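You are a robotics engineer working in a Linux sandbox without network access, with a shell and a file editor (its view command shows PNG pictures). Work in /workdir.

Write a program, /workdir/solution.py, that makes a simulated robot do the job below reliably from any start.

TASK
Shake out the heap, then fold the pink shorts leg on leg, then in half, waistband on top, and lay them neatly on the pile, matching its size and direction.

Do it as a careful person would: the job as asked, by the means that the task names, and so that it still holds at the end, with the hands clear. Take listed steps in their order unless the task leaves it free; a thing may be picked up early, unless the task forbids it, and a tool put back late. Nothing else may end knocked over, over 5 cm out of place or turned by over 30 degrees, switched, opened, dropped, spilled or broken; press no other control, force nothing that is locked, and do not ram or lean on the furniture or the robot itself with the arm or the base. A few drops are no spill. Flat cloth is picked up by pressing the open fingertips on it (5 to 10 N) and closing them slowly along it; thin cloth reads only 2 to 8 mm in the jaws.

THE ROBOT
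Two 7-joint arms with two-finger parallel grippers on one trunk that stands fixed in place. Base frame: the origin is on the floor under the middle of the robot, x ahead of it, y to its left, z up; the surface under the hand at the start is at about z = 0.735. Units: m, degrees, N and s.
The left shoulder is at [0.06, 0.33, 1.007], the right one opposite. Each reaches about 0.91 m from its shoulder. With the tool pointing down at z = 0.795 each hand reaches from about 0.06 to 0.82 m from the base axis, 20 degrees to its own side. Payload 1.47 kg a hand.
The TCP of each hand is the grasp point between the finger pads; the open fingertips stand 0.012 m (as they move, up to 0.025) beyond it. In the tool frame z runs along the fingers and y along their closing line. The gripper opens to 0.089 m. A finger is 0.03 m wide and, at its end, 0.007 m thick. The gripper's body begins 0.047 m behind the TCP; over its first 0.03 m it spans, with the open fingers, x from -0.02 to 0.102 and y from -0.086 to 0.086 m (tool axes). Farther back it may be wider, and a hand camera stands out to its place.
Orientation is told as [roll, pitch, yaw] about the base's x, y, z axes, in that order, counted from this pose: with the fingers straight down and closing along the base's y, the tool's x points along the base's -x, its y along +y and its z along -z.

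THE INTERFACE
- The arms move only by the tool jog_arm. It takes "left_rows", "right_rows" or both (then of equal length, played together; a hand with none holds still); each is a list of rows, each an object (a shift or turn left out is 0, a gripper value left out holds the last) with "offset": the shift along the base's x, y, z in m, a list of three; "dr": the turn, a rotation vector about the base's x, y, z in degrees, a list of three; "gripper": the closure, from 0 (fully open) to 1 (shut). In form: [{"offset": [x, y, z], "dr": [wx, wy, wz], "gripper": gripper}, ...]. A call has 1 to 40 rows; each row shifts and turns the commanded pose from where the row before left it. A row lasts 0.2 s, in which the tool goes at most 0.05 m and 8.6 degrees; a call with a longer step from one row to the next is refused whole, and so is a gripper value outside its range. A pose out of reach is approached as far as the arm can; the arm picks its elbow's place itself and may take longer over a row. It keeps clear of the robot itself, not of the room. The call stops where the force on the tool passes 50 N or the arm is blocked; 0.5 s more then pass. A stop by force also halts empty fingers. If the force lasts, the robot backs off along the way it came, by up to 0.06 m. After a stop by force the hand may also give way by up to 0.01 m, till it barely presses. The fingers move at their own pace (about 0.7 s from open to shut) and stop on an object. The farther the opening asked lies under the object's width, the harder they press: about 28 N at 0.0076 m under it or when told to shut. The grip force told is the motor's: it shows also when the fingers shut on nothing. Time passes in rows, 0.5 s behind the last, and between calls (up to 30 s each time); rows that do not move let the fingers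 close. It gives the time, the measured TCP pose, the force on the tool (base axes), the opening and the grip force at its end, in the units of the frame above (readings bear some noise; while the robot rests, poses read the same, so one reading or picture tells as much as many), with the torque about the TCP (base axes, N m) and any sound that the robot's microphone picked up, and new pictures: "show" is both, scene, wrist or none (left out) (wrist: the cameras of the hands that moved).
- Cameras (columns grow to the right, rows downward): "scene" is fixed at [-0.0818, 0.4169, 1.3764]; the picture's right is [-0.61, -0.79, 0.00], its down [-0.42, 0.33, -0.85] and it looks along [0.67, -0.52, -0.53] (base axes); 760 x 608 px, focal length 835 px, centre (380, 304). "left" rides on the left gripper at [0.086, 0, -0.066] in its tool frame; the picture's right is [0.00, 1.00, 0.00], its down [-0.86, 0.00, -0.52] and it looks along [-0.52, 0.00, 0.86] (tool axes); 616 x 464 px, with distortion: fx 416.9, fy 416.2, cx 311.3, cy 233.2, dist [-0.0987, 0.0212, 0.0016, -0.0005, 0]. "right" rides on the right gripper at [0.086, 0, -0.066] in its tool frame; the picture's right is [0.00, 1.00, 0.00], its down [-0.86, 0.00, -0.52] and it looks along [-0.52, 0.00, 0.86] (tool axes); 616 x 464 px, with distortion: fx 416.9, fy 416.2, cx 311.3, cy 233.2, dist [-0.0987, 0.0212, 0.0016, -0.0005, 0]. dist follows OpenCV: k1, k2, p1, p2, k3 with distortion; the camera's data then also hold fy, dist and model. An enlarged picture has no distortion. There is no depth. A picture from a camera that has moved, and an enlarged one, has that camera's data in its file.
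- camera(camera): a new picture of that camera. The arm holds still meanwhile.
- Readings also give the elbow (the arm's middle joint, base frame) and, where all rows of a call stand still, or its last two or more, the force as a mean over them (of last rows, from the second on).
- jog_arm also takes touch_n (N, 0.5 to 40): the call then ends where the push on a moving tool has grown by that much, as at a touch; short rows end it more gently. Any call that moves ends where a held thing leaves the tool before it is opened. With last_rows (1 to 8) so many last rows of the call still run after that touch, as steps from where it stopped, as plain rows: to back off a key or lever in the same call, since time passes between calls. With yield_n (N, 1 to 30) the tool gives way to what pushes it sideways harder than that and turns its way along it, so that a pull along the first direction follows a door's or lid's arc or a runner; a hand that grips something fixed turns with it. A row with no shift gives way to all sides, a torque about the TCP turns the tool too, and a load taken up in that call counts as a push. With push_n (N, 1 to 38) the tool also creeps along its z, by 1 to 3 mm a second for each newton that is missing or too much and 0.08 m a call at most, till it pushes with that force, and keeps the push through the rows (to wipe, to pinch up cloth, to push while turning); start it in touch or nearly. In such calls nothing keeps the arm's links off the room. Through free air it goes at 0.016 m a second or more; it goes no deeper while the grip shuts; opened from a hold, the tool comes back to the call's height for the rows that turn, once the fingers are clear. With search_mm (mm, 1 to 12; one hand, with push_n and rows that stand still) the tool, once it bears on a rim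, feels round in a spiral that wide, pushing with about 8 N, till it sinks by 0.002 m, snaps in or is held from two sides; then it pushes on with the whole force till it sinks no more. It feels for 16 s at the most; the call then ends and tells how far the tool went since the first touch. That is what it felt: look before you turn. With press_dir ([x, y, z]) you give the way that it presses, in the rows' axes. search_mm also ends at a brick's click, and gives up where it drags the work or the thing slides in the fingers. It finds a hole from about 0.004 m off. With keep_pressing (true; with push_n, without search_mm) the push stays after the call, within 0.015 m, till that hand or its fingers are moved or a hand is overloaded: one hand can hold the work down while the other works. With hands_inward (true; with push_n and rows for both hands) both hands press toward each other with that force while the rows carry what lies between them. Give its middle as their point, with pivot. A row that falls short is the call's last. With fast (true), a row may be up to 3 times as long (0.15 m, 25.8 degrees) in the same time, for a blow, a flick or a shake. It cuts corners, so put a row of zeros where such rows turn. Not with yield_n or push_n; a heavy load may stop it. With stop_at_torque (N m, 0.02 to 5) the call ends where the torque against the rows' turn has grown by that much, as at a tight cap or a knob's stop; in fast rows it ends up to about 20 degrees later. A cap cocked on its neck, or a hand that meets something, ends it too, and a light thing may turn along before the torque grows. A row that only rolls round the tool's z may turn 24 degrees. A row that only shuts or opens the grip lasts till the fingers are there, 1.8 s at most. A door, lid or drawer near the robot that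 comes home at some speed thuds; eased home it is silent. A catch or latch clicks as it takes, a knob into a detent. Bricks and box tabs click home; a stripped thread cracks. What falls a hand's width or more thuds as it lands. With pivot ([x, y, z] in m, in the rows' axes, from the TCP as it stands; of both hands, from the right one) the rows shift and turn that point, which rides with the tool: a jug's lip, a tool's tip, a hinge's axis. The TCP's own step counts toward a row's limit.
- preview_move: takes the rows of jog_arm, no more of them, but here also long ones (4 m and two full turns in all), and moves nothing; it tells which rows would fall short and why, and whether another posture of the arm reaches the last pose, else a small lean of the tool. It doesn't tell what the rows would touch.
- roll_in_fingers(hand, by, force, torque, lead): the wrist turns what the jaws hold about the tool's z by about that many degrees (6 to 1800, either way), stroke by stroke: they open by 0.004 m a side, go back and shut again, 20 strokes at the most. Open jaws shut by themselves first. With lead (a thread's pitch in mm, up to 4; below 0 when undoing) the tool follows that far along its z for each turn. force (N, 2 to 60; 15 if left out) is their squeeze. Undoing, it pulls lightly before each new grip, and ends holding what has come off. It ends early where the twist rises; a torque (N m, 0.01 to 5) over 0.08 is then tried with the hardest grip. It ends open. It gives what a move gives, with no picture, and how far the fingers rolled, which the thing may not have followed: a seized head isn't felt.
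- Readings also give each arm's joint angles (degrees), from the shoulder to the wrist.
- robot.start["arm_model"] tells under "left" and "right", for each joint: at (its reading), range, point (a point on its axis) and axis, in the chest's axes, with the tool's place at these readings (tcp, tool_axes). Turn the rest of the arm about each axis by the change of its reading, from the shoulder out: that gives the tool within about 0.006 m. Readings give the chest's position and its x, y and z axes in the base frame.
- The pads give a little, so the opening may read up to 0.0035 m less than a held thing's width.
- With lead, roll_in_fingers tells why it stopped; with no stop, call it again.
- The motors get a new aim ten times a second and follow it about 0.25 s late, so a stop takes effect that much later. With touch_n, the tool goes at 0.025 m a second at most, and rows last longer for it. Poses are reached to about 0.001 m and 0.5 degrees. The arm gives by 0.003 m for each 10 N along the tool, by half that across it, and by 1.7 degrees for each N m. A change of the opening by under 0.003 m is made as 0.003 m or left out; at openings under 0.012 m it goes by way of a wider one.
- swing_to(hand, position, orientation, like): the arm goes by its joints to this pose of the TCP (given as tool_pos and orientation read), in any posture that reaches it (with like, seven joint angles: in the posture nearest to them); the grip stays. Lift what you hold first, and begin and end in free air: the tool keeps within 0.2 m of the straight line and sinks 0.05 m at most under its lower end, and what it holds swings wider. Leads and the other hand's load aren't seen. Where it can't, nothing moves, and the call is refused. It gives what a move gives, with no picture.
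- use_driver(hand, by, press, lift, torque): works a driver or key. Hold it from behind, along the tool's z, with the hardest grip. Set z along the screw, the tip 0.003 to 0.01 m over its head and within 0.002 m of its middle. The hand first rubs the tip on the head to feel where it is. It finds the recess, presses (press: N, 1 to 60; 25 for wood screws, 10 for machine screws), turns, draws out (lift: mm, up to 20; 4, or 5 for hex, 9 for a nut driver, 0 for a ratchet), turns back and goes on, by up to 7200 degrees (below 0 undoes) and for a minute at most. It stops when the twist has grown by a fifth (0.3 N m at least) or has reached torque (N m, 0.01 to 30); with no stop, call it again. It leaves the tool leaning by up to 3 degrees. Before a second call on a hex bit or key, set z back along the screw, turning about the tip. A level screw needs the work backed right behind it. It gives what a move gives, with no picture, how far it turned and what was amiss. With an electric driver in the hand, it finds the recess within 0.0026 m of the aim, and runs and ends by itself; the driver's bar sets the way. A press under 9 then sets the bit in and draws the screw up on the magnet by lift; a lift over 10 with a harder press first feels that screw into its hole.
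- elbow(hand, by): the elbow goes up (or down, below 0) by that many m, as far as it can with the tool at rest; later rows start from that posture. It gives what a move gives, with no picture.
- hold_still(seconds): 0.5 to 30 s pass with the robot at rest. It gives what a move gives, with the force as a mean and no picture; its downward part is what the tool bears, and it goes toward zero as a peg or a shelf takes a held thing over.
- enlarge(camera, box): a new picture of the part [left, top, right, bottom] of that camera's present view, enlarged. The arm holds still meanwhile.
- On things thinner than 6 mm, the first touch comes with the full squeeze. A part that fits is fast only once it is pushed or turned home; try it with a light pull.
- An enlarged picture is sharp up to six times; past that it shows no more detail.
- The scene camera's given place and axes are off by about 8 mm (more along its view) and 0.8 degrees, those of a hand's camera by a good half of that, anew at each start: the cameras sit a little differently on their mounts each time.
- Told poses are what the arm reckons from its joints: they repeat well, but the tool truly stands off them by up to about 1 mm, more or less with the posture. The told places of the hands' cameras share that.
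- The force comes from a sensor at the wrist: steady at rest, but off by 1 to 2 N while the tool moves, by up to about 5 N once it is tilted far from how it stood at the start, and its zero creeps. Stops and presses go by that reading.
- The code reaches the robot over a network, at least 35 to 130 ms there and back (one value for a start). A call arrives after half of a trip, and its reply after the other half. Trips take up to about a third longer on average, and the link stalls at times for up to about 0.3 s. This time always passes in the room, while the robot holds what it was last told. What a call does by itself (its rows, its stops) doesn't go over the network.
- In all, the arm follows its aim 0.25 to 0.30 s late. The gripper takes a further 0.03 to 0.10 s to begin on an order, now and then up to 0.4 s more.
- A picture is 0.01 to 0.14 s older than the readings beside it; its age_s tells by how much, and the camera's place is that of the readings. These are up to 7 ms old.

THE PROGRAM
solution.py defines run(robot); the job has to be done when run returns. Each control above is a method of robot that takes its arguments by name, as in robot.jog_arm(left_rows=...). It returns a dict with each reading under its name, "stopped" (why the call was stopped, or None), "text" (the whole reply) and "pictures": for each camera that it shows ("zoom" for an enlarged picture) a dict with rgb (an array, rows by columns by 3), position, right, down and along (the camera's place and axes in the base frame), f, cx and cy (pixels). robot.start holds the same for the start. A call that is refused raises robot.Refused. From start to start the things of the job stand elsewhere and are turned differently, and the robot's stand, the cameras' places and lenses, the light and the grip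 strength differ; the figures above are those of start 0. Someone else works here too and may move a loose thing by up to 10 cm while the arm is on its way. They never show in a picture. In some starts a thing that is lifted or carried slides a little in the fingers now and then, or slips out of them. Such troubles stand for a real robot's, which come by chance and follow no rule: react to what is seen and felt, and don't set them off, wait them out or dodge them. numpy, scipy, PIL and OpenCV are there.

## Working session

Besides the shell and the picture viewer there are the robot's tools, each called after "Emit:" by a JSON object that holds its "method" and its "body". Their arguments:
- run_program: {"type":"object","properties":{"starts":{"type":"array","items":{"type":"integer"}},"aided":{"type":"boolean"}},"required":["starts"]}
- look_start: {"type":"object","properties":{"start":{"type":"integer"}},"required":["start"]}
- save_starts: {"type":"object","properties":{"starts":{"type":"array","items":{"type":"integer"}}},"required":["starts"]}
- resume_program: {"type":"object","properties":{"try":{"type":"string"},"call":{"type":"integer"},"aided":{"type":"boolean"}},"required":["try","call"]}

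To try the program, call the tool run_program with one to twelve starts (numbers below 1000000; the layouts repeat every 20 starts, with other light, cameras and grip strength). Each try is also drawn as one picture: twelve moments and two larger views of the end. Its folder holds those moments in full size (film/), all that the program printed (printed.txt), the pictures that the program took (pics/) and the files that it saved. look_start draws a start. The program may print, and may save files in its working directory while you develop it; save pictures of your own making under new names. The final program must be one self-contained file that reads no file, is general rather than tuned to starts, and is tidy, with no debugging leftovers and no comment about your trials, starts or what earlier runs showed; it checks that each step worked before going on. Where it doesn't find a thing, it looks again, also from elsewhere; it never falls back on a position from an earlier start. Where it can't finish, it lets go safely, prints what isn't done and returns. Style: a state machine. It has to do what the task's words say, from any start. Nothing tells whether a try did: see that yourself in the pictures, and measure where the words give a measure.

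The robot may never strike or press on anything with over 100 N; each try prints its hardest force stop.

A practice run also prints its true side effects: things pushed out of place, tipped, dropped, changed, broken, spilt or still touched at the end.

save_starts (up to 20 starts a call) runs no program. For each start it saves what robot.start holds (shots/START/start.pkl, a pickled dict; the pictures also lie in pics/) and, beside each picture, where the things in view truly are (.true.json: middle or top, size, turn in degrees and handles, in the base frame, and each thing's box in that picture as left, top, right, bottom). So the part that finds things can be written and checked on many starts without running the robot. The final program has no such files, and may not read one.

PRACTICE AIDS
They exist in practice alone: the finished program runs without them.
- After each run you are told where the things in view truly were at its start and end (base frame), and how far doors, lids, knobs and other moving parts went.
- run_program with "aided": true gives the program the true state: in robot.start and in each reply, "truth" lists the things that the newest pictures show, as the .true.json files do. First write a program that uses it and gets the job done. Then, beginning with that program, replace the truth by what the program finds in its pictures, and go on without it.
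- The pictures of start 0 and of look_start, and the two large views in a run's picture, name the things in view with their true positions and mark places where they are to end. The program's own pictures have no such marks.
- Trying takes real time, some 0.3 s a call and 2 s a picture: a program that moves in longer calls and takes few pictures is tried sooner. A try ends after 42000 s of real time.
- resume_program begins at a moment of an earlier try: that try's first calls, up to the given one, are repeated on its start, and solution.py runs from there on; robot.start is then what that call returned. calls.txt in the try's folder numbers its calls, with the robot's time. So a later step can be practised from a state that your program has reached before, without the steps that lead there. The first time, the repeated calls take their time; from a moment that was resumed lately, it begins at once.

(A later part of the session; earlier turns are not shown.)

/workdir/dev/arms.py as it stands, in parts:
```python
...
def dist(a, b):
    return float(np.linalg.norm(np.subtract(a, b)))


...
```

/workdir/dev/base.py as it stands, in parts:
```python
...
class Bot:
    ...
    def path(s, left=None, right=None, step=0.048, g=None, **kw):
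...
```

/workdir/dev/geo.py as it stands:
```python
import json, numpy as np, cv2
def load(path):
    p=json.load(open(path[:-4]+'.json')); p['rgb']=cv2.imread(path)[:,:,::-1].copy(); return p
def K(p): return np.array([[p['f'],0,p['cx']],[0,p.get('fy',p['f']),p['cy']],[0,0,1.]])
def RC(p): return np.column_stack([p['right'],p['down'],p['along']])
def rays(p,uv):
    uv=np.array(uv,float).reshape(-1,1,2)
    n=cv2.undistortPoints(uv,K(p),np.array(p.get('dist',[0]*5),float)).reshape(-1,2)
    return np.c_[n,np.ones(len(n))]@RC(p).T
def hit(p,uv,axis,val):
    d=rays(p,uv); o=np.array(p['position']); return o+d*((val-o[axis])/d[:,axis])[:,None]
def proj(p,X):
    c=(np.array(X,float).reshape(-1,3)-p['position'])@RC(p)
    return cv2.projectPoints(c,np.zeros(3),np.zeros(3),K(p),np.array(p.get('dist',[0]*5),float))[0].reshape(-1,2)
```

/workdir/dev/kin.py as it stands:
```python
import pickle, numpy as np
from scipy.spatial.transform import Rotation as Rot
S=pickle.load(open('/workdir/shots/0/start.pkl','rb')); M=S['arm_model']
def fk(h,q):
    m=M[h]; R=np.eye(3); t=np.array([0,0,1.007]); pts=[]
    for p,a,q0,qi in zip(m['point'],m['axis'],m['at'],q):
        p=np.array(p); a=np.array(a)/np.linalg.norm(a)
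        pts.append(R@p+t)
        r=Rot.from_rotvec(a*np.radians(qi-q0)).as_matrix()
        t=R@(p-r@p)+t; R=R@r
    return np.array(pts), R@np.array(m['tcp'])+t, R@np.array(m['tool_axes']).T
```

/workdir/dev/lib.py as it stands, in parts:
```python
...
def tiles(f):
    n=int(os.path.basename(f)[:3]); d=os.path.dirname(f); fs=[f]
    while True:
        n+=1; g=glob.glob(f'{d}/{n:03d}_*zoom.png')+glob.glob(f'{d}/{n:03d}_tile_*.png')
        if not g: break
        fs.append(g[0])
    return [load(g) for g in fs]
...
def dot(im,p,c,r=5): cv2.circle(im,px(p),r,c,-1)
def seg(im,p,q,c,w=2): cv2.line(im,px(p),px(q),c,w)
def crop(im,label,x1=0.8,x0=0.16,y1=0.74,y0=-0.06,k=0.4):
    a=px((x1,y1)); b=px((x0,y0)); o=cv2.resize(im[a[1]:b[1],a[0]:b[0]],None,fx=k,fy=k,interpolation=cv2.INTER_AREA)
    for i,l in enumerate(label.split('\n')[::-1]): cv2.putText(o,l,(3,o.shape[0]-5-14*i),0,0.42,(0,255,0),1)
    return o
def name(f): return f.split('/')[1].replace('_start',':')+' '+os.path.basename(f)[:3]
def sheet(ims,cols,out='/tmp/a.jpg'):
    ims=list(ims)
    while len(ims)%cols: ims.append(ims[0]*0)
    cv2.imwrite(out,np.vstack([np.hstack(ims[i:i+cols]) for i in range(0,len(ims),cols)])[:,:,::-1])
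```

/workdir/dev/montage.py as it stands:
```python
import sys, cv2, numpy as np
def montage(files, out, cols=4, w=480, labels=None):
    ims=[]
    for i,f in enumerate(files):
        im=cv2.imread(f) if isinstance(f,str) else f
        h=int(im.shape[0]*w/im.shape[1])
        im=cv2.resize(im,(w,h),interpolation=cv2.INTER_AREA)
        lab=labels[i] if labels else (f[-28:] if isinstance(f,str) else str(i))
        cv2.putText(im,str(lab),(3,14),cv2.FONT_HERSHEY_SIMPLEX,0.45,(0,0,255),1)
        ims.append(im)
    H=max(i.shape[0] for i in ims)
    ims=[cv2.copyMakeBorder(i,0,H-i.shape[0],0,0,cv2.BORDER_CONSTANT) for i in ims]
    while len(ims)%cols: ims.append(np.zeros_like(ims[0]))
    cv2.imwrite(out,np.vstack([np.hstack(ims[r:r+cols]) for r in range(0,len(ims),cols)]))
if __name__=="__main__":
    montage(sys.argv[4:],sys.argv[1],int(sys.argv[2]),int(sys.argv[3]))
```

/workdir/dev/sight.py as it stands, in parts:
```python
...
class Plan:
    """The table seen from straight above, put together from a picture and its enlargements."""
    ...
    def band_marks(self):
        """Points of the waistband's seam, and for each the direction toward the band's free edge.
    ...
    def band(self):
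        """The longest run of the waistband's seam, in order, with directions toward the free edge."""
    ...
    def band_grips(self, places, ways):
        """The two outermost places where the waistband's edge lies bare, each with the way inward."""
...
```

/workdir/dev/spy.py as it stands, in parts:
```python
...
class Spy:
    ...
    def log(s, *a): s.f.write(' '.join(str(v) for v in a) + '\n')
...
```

```bash
cd /workdir && python3 dev/montage.py /tmp/a2.jpg 4 440 $(for s in 18 19 23; do ls runs/011_start$s/my/*fold_in_half.carry_left.png | tail -1;  ls runs/011_start$s/my/*fold_in_half.carry_right.png | tail -1; ls runs/011_start$s/my/*fold_in_half.release*.png; done) $(for s in 18 19 23 6; do ls runs/011_start$s/my/*fold_in_half.carry_scene.png | head -2 | tail -1; done)
```

```text
(no output)
```

View /tmp/a2.jpg

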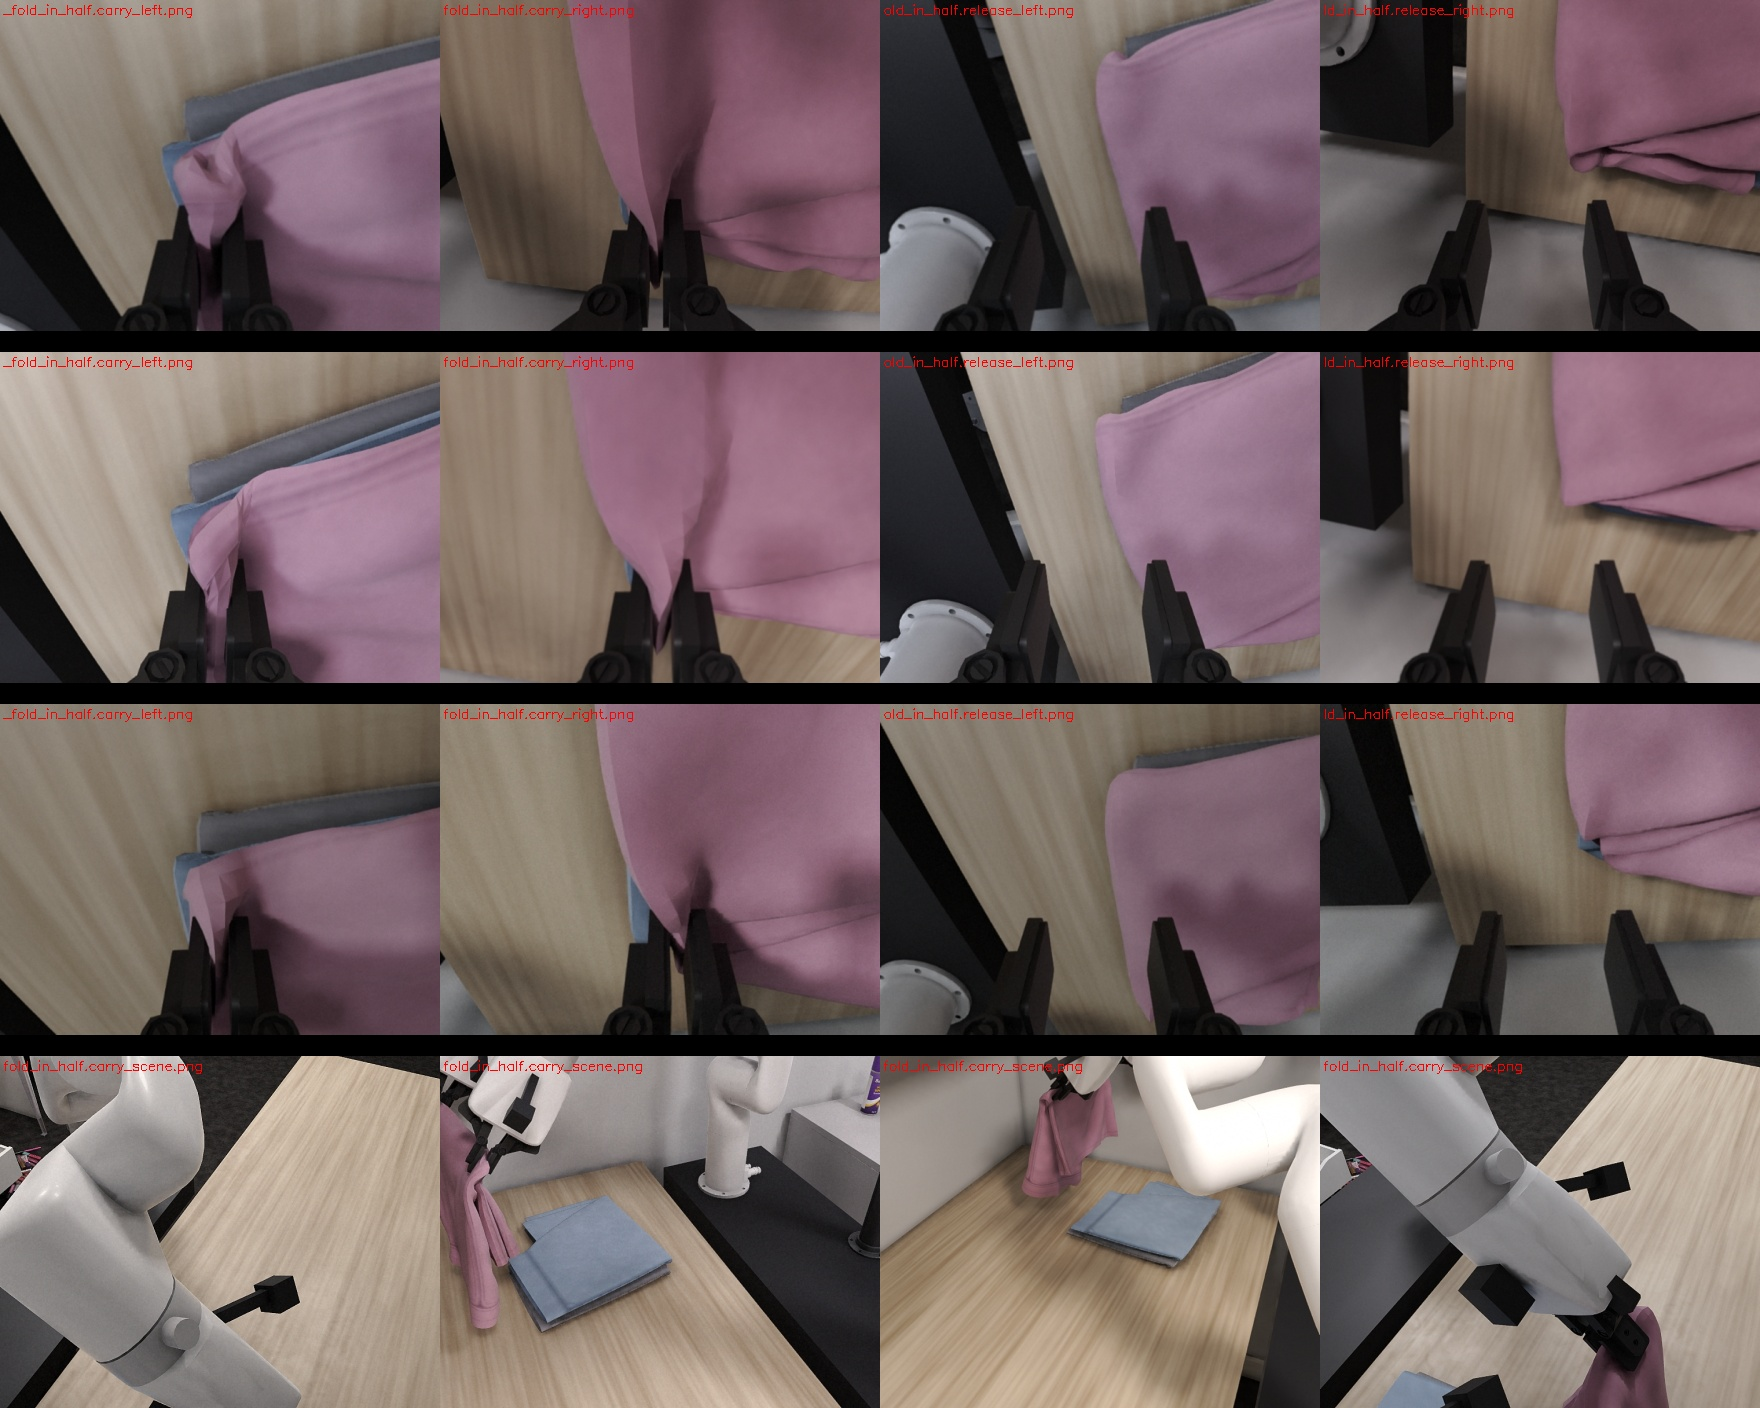

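```bash
cd /workdir && cat > /tmp/b2.py <<'E'
import sys; sys.path.insert(0,'/workdir/dev')
from lib import *
ims=[]
for f in sys.argv[1:]:
    ps=tiles(f); P=Plan(ps,0.742); M,MW=P.band_marks(); B,W=P.band(); G=P.band_grips(B,W)
    im=P.rgb.copy()
    for m,w in zip(M,MW): seg(im,m,m+w*0.008,(0,255,255),1)
    for m,w in zip(B,W): seg(im,m,m+w*0.012,(255,255,0),1)
    if ps[0].get('truth'):
        for c in ps[0]['truth']['own_corners'][2:]: dot(im,c,(0,0,255))
    for p,d in G: seg(im,p,p+d*0.033,(255,0,0),5)
    ims.append(crop(im,name(f)+' %d'%len(B)+(' %.2f'%dist(G[0][0],G[1][0]) if len(G)==2 else ''),x0=0.22,x1=0.78,y1=0.76,y0=0.0,k=0.5))
sheet(ims,5)
E
python3 /tmp/b2.py $(for s in 6 8 9 13 18 19 20; do ls runs/011_start$s/my/*look.survey_left.png | tail -2 | head -1; done) runs/011_start16/my/0[6]*look.survey_left.png runs/011_start17/my/{047,078,129,174}_look.survey_left.png runs/011_start21/my/047_look.survey_left.png runs/011_start23/my/{047,078}_look.survey_left.png
```

```text
(no output)
```

View /tmp/a.jpg

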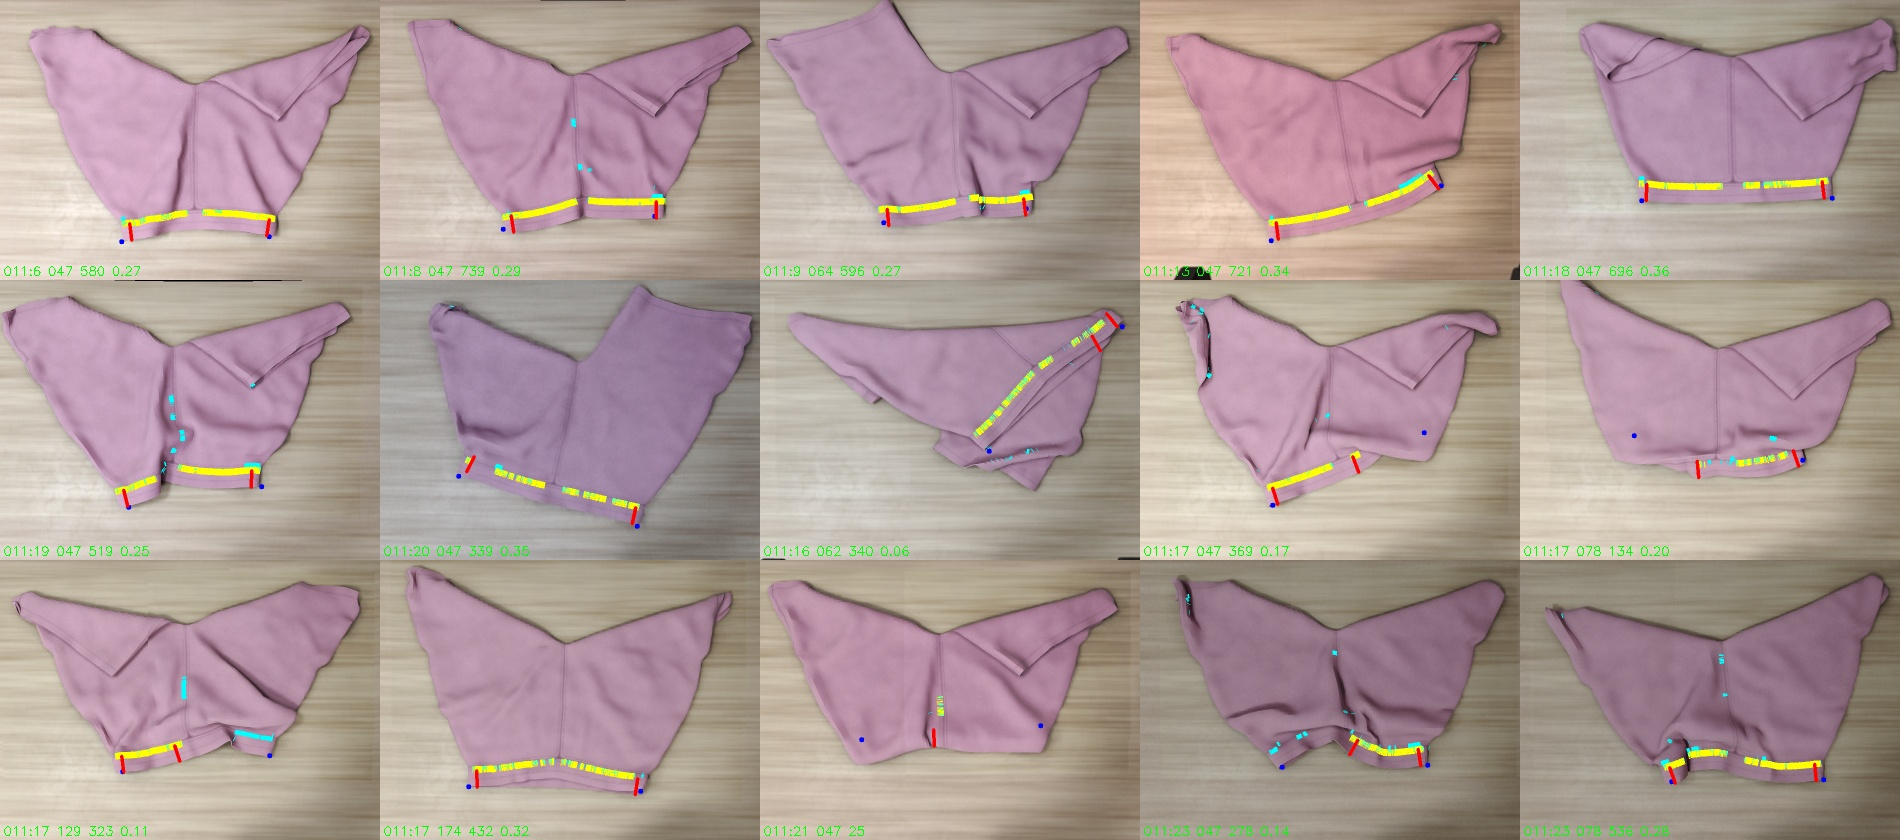

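```bash
cd /workdir && for s in 13 19 8 23 9; do echo == $s; sed -n '/>> fold_in_half/,/>> check_result/p' runs/011_start$s/log.txt | grep -E '^    [lr] ' | sed 's/ F \[[^]]*\]//' | cut -c1-150 | sed -n '3,10p'; done; python3 - <<'E'
import pickle,glob
d=pickle.load(open(sorted(glob.glob('/workdir/shots/*/start.pkl'))[0],'rb'))
print([j['range'] for j in d['arm_model']['left']['joints']] if 'joints' in d['arm_model']['left'] else d['arm_model']['left'])
E
cat dev/mock3.py; sed -n 1,62p dev/mock.py
```

```text
== 13
    l [0.4391, 0.2259, 0.766] [274, 0, 0] w 0.0092 q [111, -60, -97, 138, -74, 63, 159] e [0.2, 0.55, 1.15]
    r [0.4569, 0.015, 0.7652] [-86, 0, 0] w 0.0072 q [5, 34, 37, 114, -31, 41, -32] e [0.26, -0.28, 1.22]
    l [0.4392, 0.2287, 1.0758] [260, 10, 1] w 0.0068 q [99, -55, -50, 121, -48, 93, 136] e [0.14, 0.54, 1.2]
    r [0.4537, 0.0098, 1.0758] [-86, 10, 0] w 0.0064 q [-6, 3, 51, 98, -9, 72, -47] e [0.11, -0.29, 1.3]
    l [0.591, -0.0937, 1.0698] [260, 41, 9] w 0.0068 q [80, 29, -43, 81, -17, 53, 133] e [0.12, 0.16, 1.24]
    r [0.6396, -0.3024, 1.0699] [-77, 41, 10] w 0.0064 q [-15, -5, 17, 123, 24, 21, -120] e [0.08, -0.32, 1.3]
    l [0.3188, -0.1558, 0.811] [260, 0, 0] w 0.0068 q [81, 28, -21, 108, 13, 45, 133] e [0.11, 0.15, 1.24]
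    r [0.3665, -0.3665, 0.8101] [-77, 0, 0] w 0.0064 q [-24, -14, 19, 160, 8, 32, -115] e [0.05, -0.3, 1.3]
== 19
    l [0.4151, 0.237, 0.7659] [271, 0, 0] w 0.0099 q [65, 8, -48, 150, 16, 25, 93] e [0.13, 0.28, 1.29]
    r [0.4174, 0.0179, 0.7655] [-89, 0, 0] w 0.008 q [31, 24, 12, 122, -9, 33, -40] e [0.2, -0.23, 1.25]
    l [0.4122, 0.2378, 1.0774] [260, 10, 0] w 0.0092 q [58, -36, -30, 128, -23, 76, 116] e [0.01, 0.46, 1.27]
    r [0.416, 0.0128, 1.0748] [-89, 10, 0] w 0.0071 q [29, -2, 17, 104, -6, 72, -42] e [0.08, -0.3, 1.3]
    l [0.5952, -0.0712, 1.0712] [260, 41, 8] w 0.0069 q [66, 21, -25, 87, -31, 51, 139] e [0.14, 0.2, 1.26]
    r [0.6381, -0.2905, 1.0703] [-79, 41, 8] w 0.0069 q [17, -6, -13, 124, 12, 20, -107] e [0.08, -0.34, 1.3]
    l [0.32, -0.1278, 0.8106] [260, 0, 0] w 0.0069 q [66, 22, -6, 114, 3, 42, 138] e [0.13, 0.18, 1.26]
    r [0.3627, -0.3451, 0.8101] [-79, 1, 0] w 0.0069 q [6, -15, -10, 162, -5, 32, -99] e [0.03, -0.34, 1.3]
== 8
    l [0.3907, 0.1995, 0.7703] [290, 0, 0] w 0.0108 q [13, 2, 7, 153, -1, 23, 132] e [0.12, 0.31, 1.3]
    r [0.4446, 0.0405, 0.763] [-71, 0, 0] w 0.0044 q [25, 31, 18, 113, -15, 37, -54] e [0.23, -0.23, 1.23]
    l [0.3843, 0.202, 1.0761] [260, 9, 3] w 0.008 q [15, -31, 7, 129, -2, 74, 102] e [-0.05, 0.35, 1.28]
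    r [0.4452, 0.0367, 1.0748] [-70, 9, 3] w 0.0044 q [21, 3, 25, 98, -6, 70, -61] e [0.11, -0.29, 1.3]
    l [0.6363, -0.237, 1.0703] [239, 42, -17] w 0.0072 q [40, 44, 14, 55, -41, 44, 127] e [0.24, 0.16, 1.18]
    r [0.576, -0.3969, 1.0705] [-111, 39, -15] w 0.0044 q [-2, -16, -3, 134, -27, 23, -53] e [0.02, -0.33, 1.3]
    l [0.3782, -0.1375, 0.8137] [239, 0, 0] w 0.0072 q [33, 31, 25, 104, -17, 48, 126] e [0.21, 0.2, 1.23]
    r [0.3142, -0.2973, 0.8113] [-111, -6, -1] w 0.0044 q [15, -20, -8, 165, -4, 41, -58] e [0.01, -0.35, 1.3]
== 23
    l [0.4206, 0.2266, 0.7653] [272, 0, 0] w 0.0115 q [17, 6, -1, 149, 1, 23, 106] e [0.14, 0.31, 1.29]
    r [0.4285, 0.0106, 0.7653] [-87, 0, 1] w 0.0099 q [-90, -36, 131, 119, 41, 42, -78] e [0.1, -0.13, 1.22]
    l [0.4164, 0.2267, 1.0758] [260, 9, 1] w 0.0112 q [18, -28, 0, 128, -3, 71, 99] e [-0.03, 0.36, 1.29]
    r [0.4267, 0.0077, 1.0766] [-88, 9, 0] w 0.0072 q [-35, -9, 75, 103, 3, 72, -52] e [0.06, -0.27, 1.3]
    l [0.6593, -0.1749, 1.0718] [256, 43, -4] w 0.0064 q [40, 43, 11, 54, -43, 55, 138] e [0.23, 0.17, 1.19]
    r [0.6422, -0.3931, 1.0702] [-95, 42, -4] w 0.0064 q [-36, -5, 29, 124, 10, 18, -99] e [0.09, -0.32, 1.3]
    l [0.3802, -0.1541, 0.8114] [256, 1, 0] w 0.0064 q [36, 33, 23, 100, -17, 48, 143] e [0.21, 0.19, 1.23]
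    r [0.3614, -0.3714, 0.8103] [-94, 0, 0] w 0.0061 q [-35, -16, 30, 161, 15, 33, -104] e [0.04, -0.29, 1.3]
== 9
    l [0.4235, 0.1742, 0.767] [299, 1, 0] w 0.0073 q [29, 9, -6, 145, 2, 25, 139] e [0.15, 0.29, 1.29]
    r [0.5008, 0.0321, 0.7635] [-62, 0, 1] w 0.006 q [7, 41, 35, 103, -32, 45, -58] e [0.28, -0.27, 1.2]
    l [0.4195, 0.1766, 1.0763] [260, 8, 5] w 0.0039 q [29, -21, -1, 121, -9, 75, 110] e [0.01, 0.36, 1.3]
    r [0.4977, 0.0319, 1.0756] [-62, 9, 4] w 0.0052 q [0, 13, 46, 89, -14, 72, -69] e [0.16, -0.29, 1.28]
    l [0.5581, -0.1885, 1.0699] [259, 42, 5] w 0.0036 q [49, 35, 12, 64, -49, 68, 150] e [0.19, 0.16, 1.22]
    r [0.5877, -0.3471, 1.072] [-83, 41, 5] w 0.0052 q [-10, -15, 7, 133, 22, 22, -116] e [0.03, -0.32, 1.3]
    l [0.2871, -0.2239, 0.8167] [260, 1, 0] w 0.0036 q [46, 36, 25, 95, -20, 51, 160] e [0.19, 0.16, 1.21]
    r [0.3115, -0.3809, 0.8086] [-82, -5, 1] w 0.0039 q [-22, -20, 12, 165, 6, 40, -114] e [0.01, -0.3, 1.3]
{'at': [73.31, -31.02, -61.18, 122.99, -27.98, 75.12, -155.9], 'range': [[-175.0, 175.0], [-116.0, 118.0], [-175.0, 175.0], [-3.0, 181.0], [-175.0, 175.0], [-95.0, 178.0], [-175.0, 175.0]], 'point': [[0.06, 0.33, 0.0], [0.06, 0.33, 0.0], [0.0166, 0.4746, 0.2511], [0.0669, 0.4671, 0.2641], [0.4005, 0.3596, 0.2419], [0.4005, 0.3596, 0.2419], [0.47, 0.3292, 0.1448]], 'axis': [[0.0, 0.0, -1.0], [0.9579, 0.2872, 0.0], [0.148, -0.4937, -0.857], [0.2461, 0.8576, -0.4515], [-0.884, 0.3896, 0.2582], [0.4038, 0.9148, 0.002], [0.0005, -0.0024, 1.0]], 'slides': [False, False, False, False, False, False, False], 'tcp': [0.4699, 0.3295, -0.005], 'tool_axes': [[-1.0, -0.0049, 0.0005], [-0.0049, 1.0, 0.0024], [-0.0005, 0.0024, -1.0]]}
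"""Offline stand-in for job.py: kinematics, clearances, cloth drawn as a polygon by state."""
import sys; sys.path.insert(0,'/workdir/dev')
from mock2 import *
A=np.array
def flat(y,x=0.71): 
    h=A([[0,.182],[-.04,.182],[-.12,.225],[-.28,.26],[-.47,.29],[-.47,.04],[-.3,.012],[-.285,0]]); return np.r_[h,h[::-1]*[1,-1]]+[x,y]
def strip(y,x=0.71): return A([[0,0],[0,-.182],[-.04,-.182],[-.12,-.225],[-.28,-.27],[-.46,-.312],[-.47,-.06],[-.29,0]])+[x,y]
PILE=A([[.133,.151],[.133,-.035],[.085,-.04],[.065,-.06],[.065,-.151],[-.133,-.125],[-.133,.151]])
class M3(M2):
    def pict(s,c):
        p=Mock.pict(s,c)
        if c!='scene':
            im=np.full((464,616,3),(190,170,140),np.uint8)
            for poly,z,col in ((s.pile,0.767,(130,160,200)),(s.poly,s.z,(190,130,160))):
                P=np.concatenate([np.linspace(a,b,8) for a,b in zip(poly,np.roll(poly,-1,0))])
                cv2.fillPoly(im,[(s.g['to_pixels'](p,P,z)*16).astype(np.int32)],col,cv2.LINE_AA,4)
            p['rgb']=im
        return p
def make(st):
    os.makedirs(f'/tmp/mock_start{st}',exist_ok=True); os.chdir(f'/tmp/mock_start{st}'); os.system('rm -rf log.txt my')
    g={}; exec(compile(open('/workdir/solution.py').read(),'solution.py','exec'),g); m=M3(int(st)%20); m.g=g; m.z=0.742
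    t=max([t for t in m.start['truth'] if 'folded' in t['name']] or [dict(centre=[.47,-.27,.76],yaw=-90)],key=lambda t:t['centre'][2]); a=np.radians(t['yaw']+90)
    m.pile=PILE@A([[np.cos(a),np.sin(a)],[-np.sin(a),np.cos(a)]])+t['centre'][:2]
    return g,m
if __name__=='__main__':
  for st in sys.argv[1:]:
    g,m=make(st); g['TRIAL'].update(g['TRIALS'].get(int(st),{})); j=g['Job'](g['Spy'](m)); print('=====',st)
    def S(f,poly=None):
        if poly is not None: m.poly=A(poly)
        n=getattr(j,f)(); print('--',f,m.n,round(m.d['t'],1),'->',n and n.__name__)
    S('unwind'); S('find_pile',[[.4,0],[.65,0],[.62,.2],[.4,.2]]); S('look'); S('shake_heap',[[.37,.1],[.5,.4],[.37,.75],[.3,.4]]); S('take_tip'); S('open_out')
    S('look',[[.67,.05],[.67,.7],[.33,.55],[.33,.2]]); j.grips=[(A([.33,.53]),A([1.,0])),(A([.33,.22]),A([1.,0]))]; S('take_waist')
    y=max(.27,j.pile_edge()+.345)
    if int(st)%2: S('look',flat(y)); j.grips=[(A([.71,y+.16]),A([-1.,0])),(A([.71,y-.16]),A([-1.,0]))]; S('take_waist')
    S('look',flat(y)); S('spread_legs'); S('fold_legs'); S('check_strip',strip(y)); S('fold_in_half'); m.z=0.777; S('check_result',m.pile)
"""Offline stand-in: kinematics only, to catch coding slips and check reach/clearance."""
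import sys, pickle, json, numpy as np, os
sys.path.insert(0,'/workdir/dev')
from scipy.spatial.transform import Rotation as Rot
from kin import M
R0=np.diag([-1.,1,-1])
def fkj(h,q):
    m=M[h]; R=np.eye(3); t=np.array([0,0,1.007]); pts=[]; ax=[]
    for p,a,q0,qi in zip(m['point'],m['axis'],m['at'],q):
        p=np.array(p); a=np.array(a)/np.linalg.norm(a); pts.append(R@p+t); ax.append(R@a)
        th=np.radians(qi-q0); Kx=np.array([[0,-a[2],a[1]],[a[2],0,-a[0]],[-a[1],a[0],0]]); r=np.eye(3)+np.sin(th)*Kx+(1-np.cos(th))*Kx@Kx
        t=R@(p-r@p)+t; R=R@r
    return np.array(pts),np.array(ax),R@np.array(m['tcp'])+t,R@np.array(m['tool_axes']).T
def ik(h,q,p,Q,it=40):
    q=np.array(q,float); lo,hi=np.array(M[h]['range']).T
    for _ in range(it):
        pts,ax,t,R=fkj(h,q); e=np.r_[p-t,0.3*Rot.from_matrix(Q@R.T).as_rotvec()]
        if np.linalg.norm(e)<2e-4: break
        J=np.vstack([np.cross(ax,t-pts).T,0.3*ax.T]); dq=np.degrees(J.T@np.linalg.solve(J@J.T+4e-4*np.eye(6),e))
        if _<3:
            g=np.r_[np.cross(ax[:3],pts[3]-pts[:3])[:,2],0,0,0,0]; dq=dq+25*(g-np.linalg.pinv(J)@J@g)
        q=np.clip(q+dq*min(1,10/np.abs(dq).max()),lo,hi)
    return q,np.linalg.norm(e),pts
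class Mock:
    class Refused(Exception): pass
    def __init__(s,st):
        s.start=pickle.load(open(f'/workdir/shots/{st}/start.pkl','rb')); s.start['truth']=json.load(open(f'/workdir/shots/{st}/pics/000_scene.true.json'))['things']
        s.d=dict(s.start); s.n=0; s.T={}
        s.p={h:np.array(s.d[h+'_tool_pos']) for h in ('left','right')}; s.R={h:Rot.from_euler('xyz',s.d[h+'_orientation'],degrees=True).as_matrix()@R0 for h in s.p}; s.q={h:s.d[h+'_joint angles'] for h in s.p}
    def jog_arm(s,left_rows=None,right_rows=None,fast=False,show=None,**kw):
        s.n+=1; bad={}
        for h,rows in (('left',left_rows),('right',right_rows)):
            if rows is None: continue
            assert 1<=len(rows)<=40
            for i,r in enumerate(rows):
                d=np.array(r.get('offset',[0,0,0])); w=np.array(r.get('dr',[0,0,0])); k=3 if fast else 1
                assert np.linalg.norm(d)<=0.05*k and np.linalg.norm(w)<=8.6*k,(s.n,r)
                s.p[h]=s.p[h]+d; s.R[h]=Rot.from_rotvec(w,degrees=True).as_matrix()@s.R[h]
                s.q[h],e,pts=ik(h,s.q[h],s.p[h],s.R[h])
                if e>0.003: bad[h+' reach']=(i,round(e,3),s.p[h].round(2),s.q[h].round())
                for x in (pts[5],pts[6],pts[5]+(pts[6]-pts[5])@s.R[h][:,:2]@s.R[h][:,:2].T,s.p[h]+s.R[h]@[0.086,0,-0.066]):
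                    if np.hypot(max(0.62-x[0],0),max(1.33-x[2],x[2]-1.37,0))<0.075: bad[h+' shelf']=(i,x.round(2))
                if pts[3][1]<-0.40: bad[h+' elbow']=(i,pts[3].round(2))
                if 'gripper' in r: s.d[h+'_grip_width']=max(0.004,0.089*(1-r['gripper']))
            s.T[h]=s.p[h]; s.d[h+'_tool_pos']=s.p[h].round(4).tolist(); s.d[h+'_orientation']=Rot.from_matrix(s.R[h]@R0).as_euler('xyz',degrees=True).round(1).tolist(); s.d[h+'_joint angles']=list(s.q[h]); s.d[h+'_elbow']=pts[3].tolist()
        s.d['t']+=0.5+0.2*len(left_rows or right_rows)
        if bad: print(s.n,bad)
        r=dict(s.d); r['text']=''; r['pictures']={c:s.pict(c) for c in ('left','right')} if show else {}
        return r
    def pict(s,c):
        p=dict(s.start['pictures'][c]); im=np.full((464,616,3),(190,170,140),np.uint8); im[200:260,250:360]=(190,130,160); p['rgb']=im
        if c!='scene':
            C=s.R[c]@np.column_stack([[0,1,0],[-0.8563,0,-0.5165],[-0.5165,0,0.8563]]); p.update(position=s.p[c]+s.R[c]@[0.086,0,-0.066],right=C[:,0],down=C[:,1],along=C[:,2])
        return p
    def elbow(s,**kw): return dict(s.d,text='')
    def camera(s,camera): s.n+=1; return {'pictures':{camera:s.pict(camera)},'text':''}
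    def enlarge(s,camera,box): s.n+=1; return {'pictures':{'zoom':s.pict(camera)},'text':''}
if __name__=='__main__':
    src=open('/workdir/solution.py').read()
    for st in sys.argv[1:]:
        os.makedirs(f'/tmp/mock_start{st}',exist_ok=True); os.chdir(f'/tmp/mock_start{st}'); os.system('rm -rf log.txt my')
        g={}; exec(compile(src,'solution.py','exec'),g); m=Mock(int(st)%20); g['run'](m); print('start',st,'t',m.d['t'],'calls',m.n)
```

```bash
cd /workdir && for s in 16 17 21 22 23 13; do echo == $s; grep -A2 -E '^#[0-9]+ look.survey  ' runs/011_start$s/log.txt | grep -E '^    [lr] ' | sed 's/.* q //' | paste - - ; done; python3 - <<'E'
import re,glob,ast,numpy as np
for h in 'lr':
    Q=[];E=[]
    for f in glob.glob('/workdir/runs/011_start*/log.txt'):
        for l in open(f):
            if l.startswith('    '+h+' ['):
                Q.append(ast.literal_eval(re.search(r' q (\[.*?\])',l)[1])); E.append(ast.literal_eval(re.search(r' e (\[.*?\])',l)[1]))
    print(h,np.min(Q,0),np.max(Q,0),np.min(E,0),np.max(E,0))
E
grep -h '^    !' runs/011_start*/log.txt | sed 's/[-0-9.]\+/N/g' | sort | uniq -c | sort -rn | head -20 | cut -c1-260; grep -h PREVIEW runs/011_start*/log.txt | cut -c1-250 | head
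```

```text
== 16
[25, -39, -6, 86, -13, 102, 12] e [-0.07, 0.4, 1.27]	[29, -14, -1, 118, 0, 76, 28] e [0.04, -0.34, 1.3]
[2, -38, 0, 86, -1, 101, 1] e [-0.08, 0.34, 1.27]	[29, -14, -1, 118, 0, 76, 28] e [0.04, -0.34, 1.3]
[9, -38, -2, 86, -5, 100, 4] e [-0.08, 0.36, 1.27]	[9, -14, 15, 117, 3, 76, 23] e [0.03, -0.32, 1.3]
[13, -38, -3, 85, -7, 101, 6] e [-0.08, 0.36, 1.27]	[-14, -18, 36, 118, 11, 76, 18] e [0.02, -0.29, 1.3]
[95, 46, -167, 82, 48, 122, -40] e [0.06, 0.15, 1.25]	[-47, -33, 58, 116, 28, 83, 2] e [-0.0, -0.2, 1.27]
[88, 46, -167, 80, 52, 126, -42] e [0.07, 0.15, 1.25]	[-51, -37, 59, 116, 32, 86, 0] e [-0.0, -0.18, 1.25]
== 17
[17, -38, -4, 86, -9, 101, 8] e [-0.07, 0.38, 1.27]	[-3, -16, 27, 117, 7, 76, 21] e [0.03, -0.3, 1.3]
[-4, -38, 1, 86, 2, 100, -2] e [-0.08, 0.32, 1.27]	[-34, -24, 51, 116, 19, 79, 10] e [0.01, -0.24, 1.29]
[-10, -38, 2, 86, 6, 100, -5] e [-0.08, 0.3, 1.27]	[-48, -34, 59, 116, 28, 83, 2] e [-0.0, -0.19, 1.26]
[7, -38, -1, 86, -4, 100, 3] e [-0.08, 0.35, 1.27]	[-51, -37, 59, 116, 32, 85, 0] e [-0.0, -0.18, 1.26]
[-5, -38, 1, 85, 3, 101, -2] e [-0.08, 0.32, 1.27]	[-54, -41, 60, 115, 35, 88, -3] e [-0.0, -0.16, 1.24]
[-27, -38, 6, 85, 15, 103, -13] e [-0.06, 0.26, 1.27]	[-54, -40, 60, 115, 34, 87, -2] e [-0.0, -0.16, 1.25]
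== 21
[28, -39, -6, 85, -15, 103, 14] e [-0.07, 0.4, 1.27]	[6, -15, 18, 117, 4, 76, 23] e [0.03, -0.32, 1.3]
[1, -37, 0, 85, 0, 101, 0] e [-0.08, 0.33, 1.27]	[-12, -17, 35, 117, 10, 77, 18] e [0.02, -0.29, 1.3]
[-4, -38, 0, 86, 2, 100, -2] e [-0.08, 0.32, 1.27]	[-41, -29, 55, 116, 24, 81, 6] e [0.0, -0.22, 1.28]
[4, -38, -1, 86, -2, 100, 2] e [-0.08, 0.34, 1.27]	[-53, -38, 60, 115, 33, 86, -1] e [-0.0, -0.17, 1.25]
[-13, -38, 3, 86, 7, 101, -6] e [-0.08, 0.3, 1.27]	[-47, -33, 58, 116, 27, 83, 3] e [-0.0, -0.2, 1.27]
== 22
[25, -39, -6, 85, -14, 102, 12] e [-0.07, 0.4, 1.27]	[17, -14, 9, 117, 2, 76, 26] e [0.04, -0.33, 1.3]
[4, -38, -1, 86, -2, 100, 2] e [-0.08, 0.34, 1.27]	[-2, -16, 26, 117, 7, 76, 21] e [0.03, -0.31, 1.3]
[2, -38, 0, 86, -1, 100, 1] e [-0.08, 0.34, 1.27]	[3, -15, 21, 117, 5, 76, 22] e [0.03, -0.31, 1.3]
[-8, -37, 2, 85, 4, 101, -4] e [-0.08, 0.31, 1.27]	[-27, -22, 46, 117, 16, 78, 13] e [0.01, -0.26, 1.29]
[-17, -38, 4, 85, 9, 101, -8] e [-0.07, 0.28, 1.27]	[-43, -30, 56, 116, 25, 82, 5] e [0.0, -0.21, 1.28]
[12, -38, -3, 86, -7, 101, 6] e [-0.08, 0.36, 1.27]	[-50, -36, 59, 116, 30, 85, 0] e [-0.0, -0.18, 1.26]
== 23
[-53, -41, 11, 84, 29, 109, -26] e [-0.02, 0.2, 1.26]	[-21, -19, 42, 117, 13, 78, 15] e [0.02, -0.28, 1.3]
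[-18, -37, 4, 85, 10, 101, -8] e [-0.07, 0.28, 1.27]	[-48, -33, 59, 115, 28, 83, 2] e [-0.0, -0.2, 1.27]
[-10, -37, 2, 85, 5, 101, -4] e [-0.08, 0.3, 1.27]	[-54, -41, 60, 115, 34, 88, -3] e [-0.0, -0.16, 1.24]
[14, -38, -3, 86, -7, 100, 6] e [-0.08, 0.37, 1.27]	[-55, -41, 60, 115, 35, 88, -3] e [-0.0, -0.16, 1.24]
== 13
[17, -38, -4, 86, -9, 101, 8] e [-0.08, 0.38, 1.27]	[20, -14, 6, 118, 1, 75, 26] e [0.04, -0.33, 1.3]
[-8, -37, 2, 85, 4, 100, -3] e [-0.08, 0.31, 1.27]	[1, -15, 22, 118, 6, 76, 22] e [0.03, -0.31, 1.3]
[24, -38, -6, 85, -13, 102, 12] e [-0.07, 0.4, 1.27]	[-7, -16, 30, 117, 8, 76, 19] e [0.02, -0.3, 1.3]
l [-124  -77 -168   47  -80   20 -145] [173  98 133 166  94 128 167] [-0.15  0.03  0.97] [0.35 0.61 1.31]
r [-124  -85  -18   45  -52   18 -120] [ 58  69 138 166  78 119 163] [-0.13 -0.37  1.01] [ 0.33 -0.04  1.31]
```

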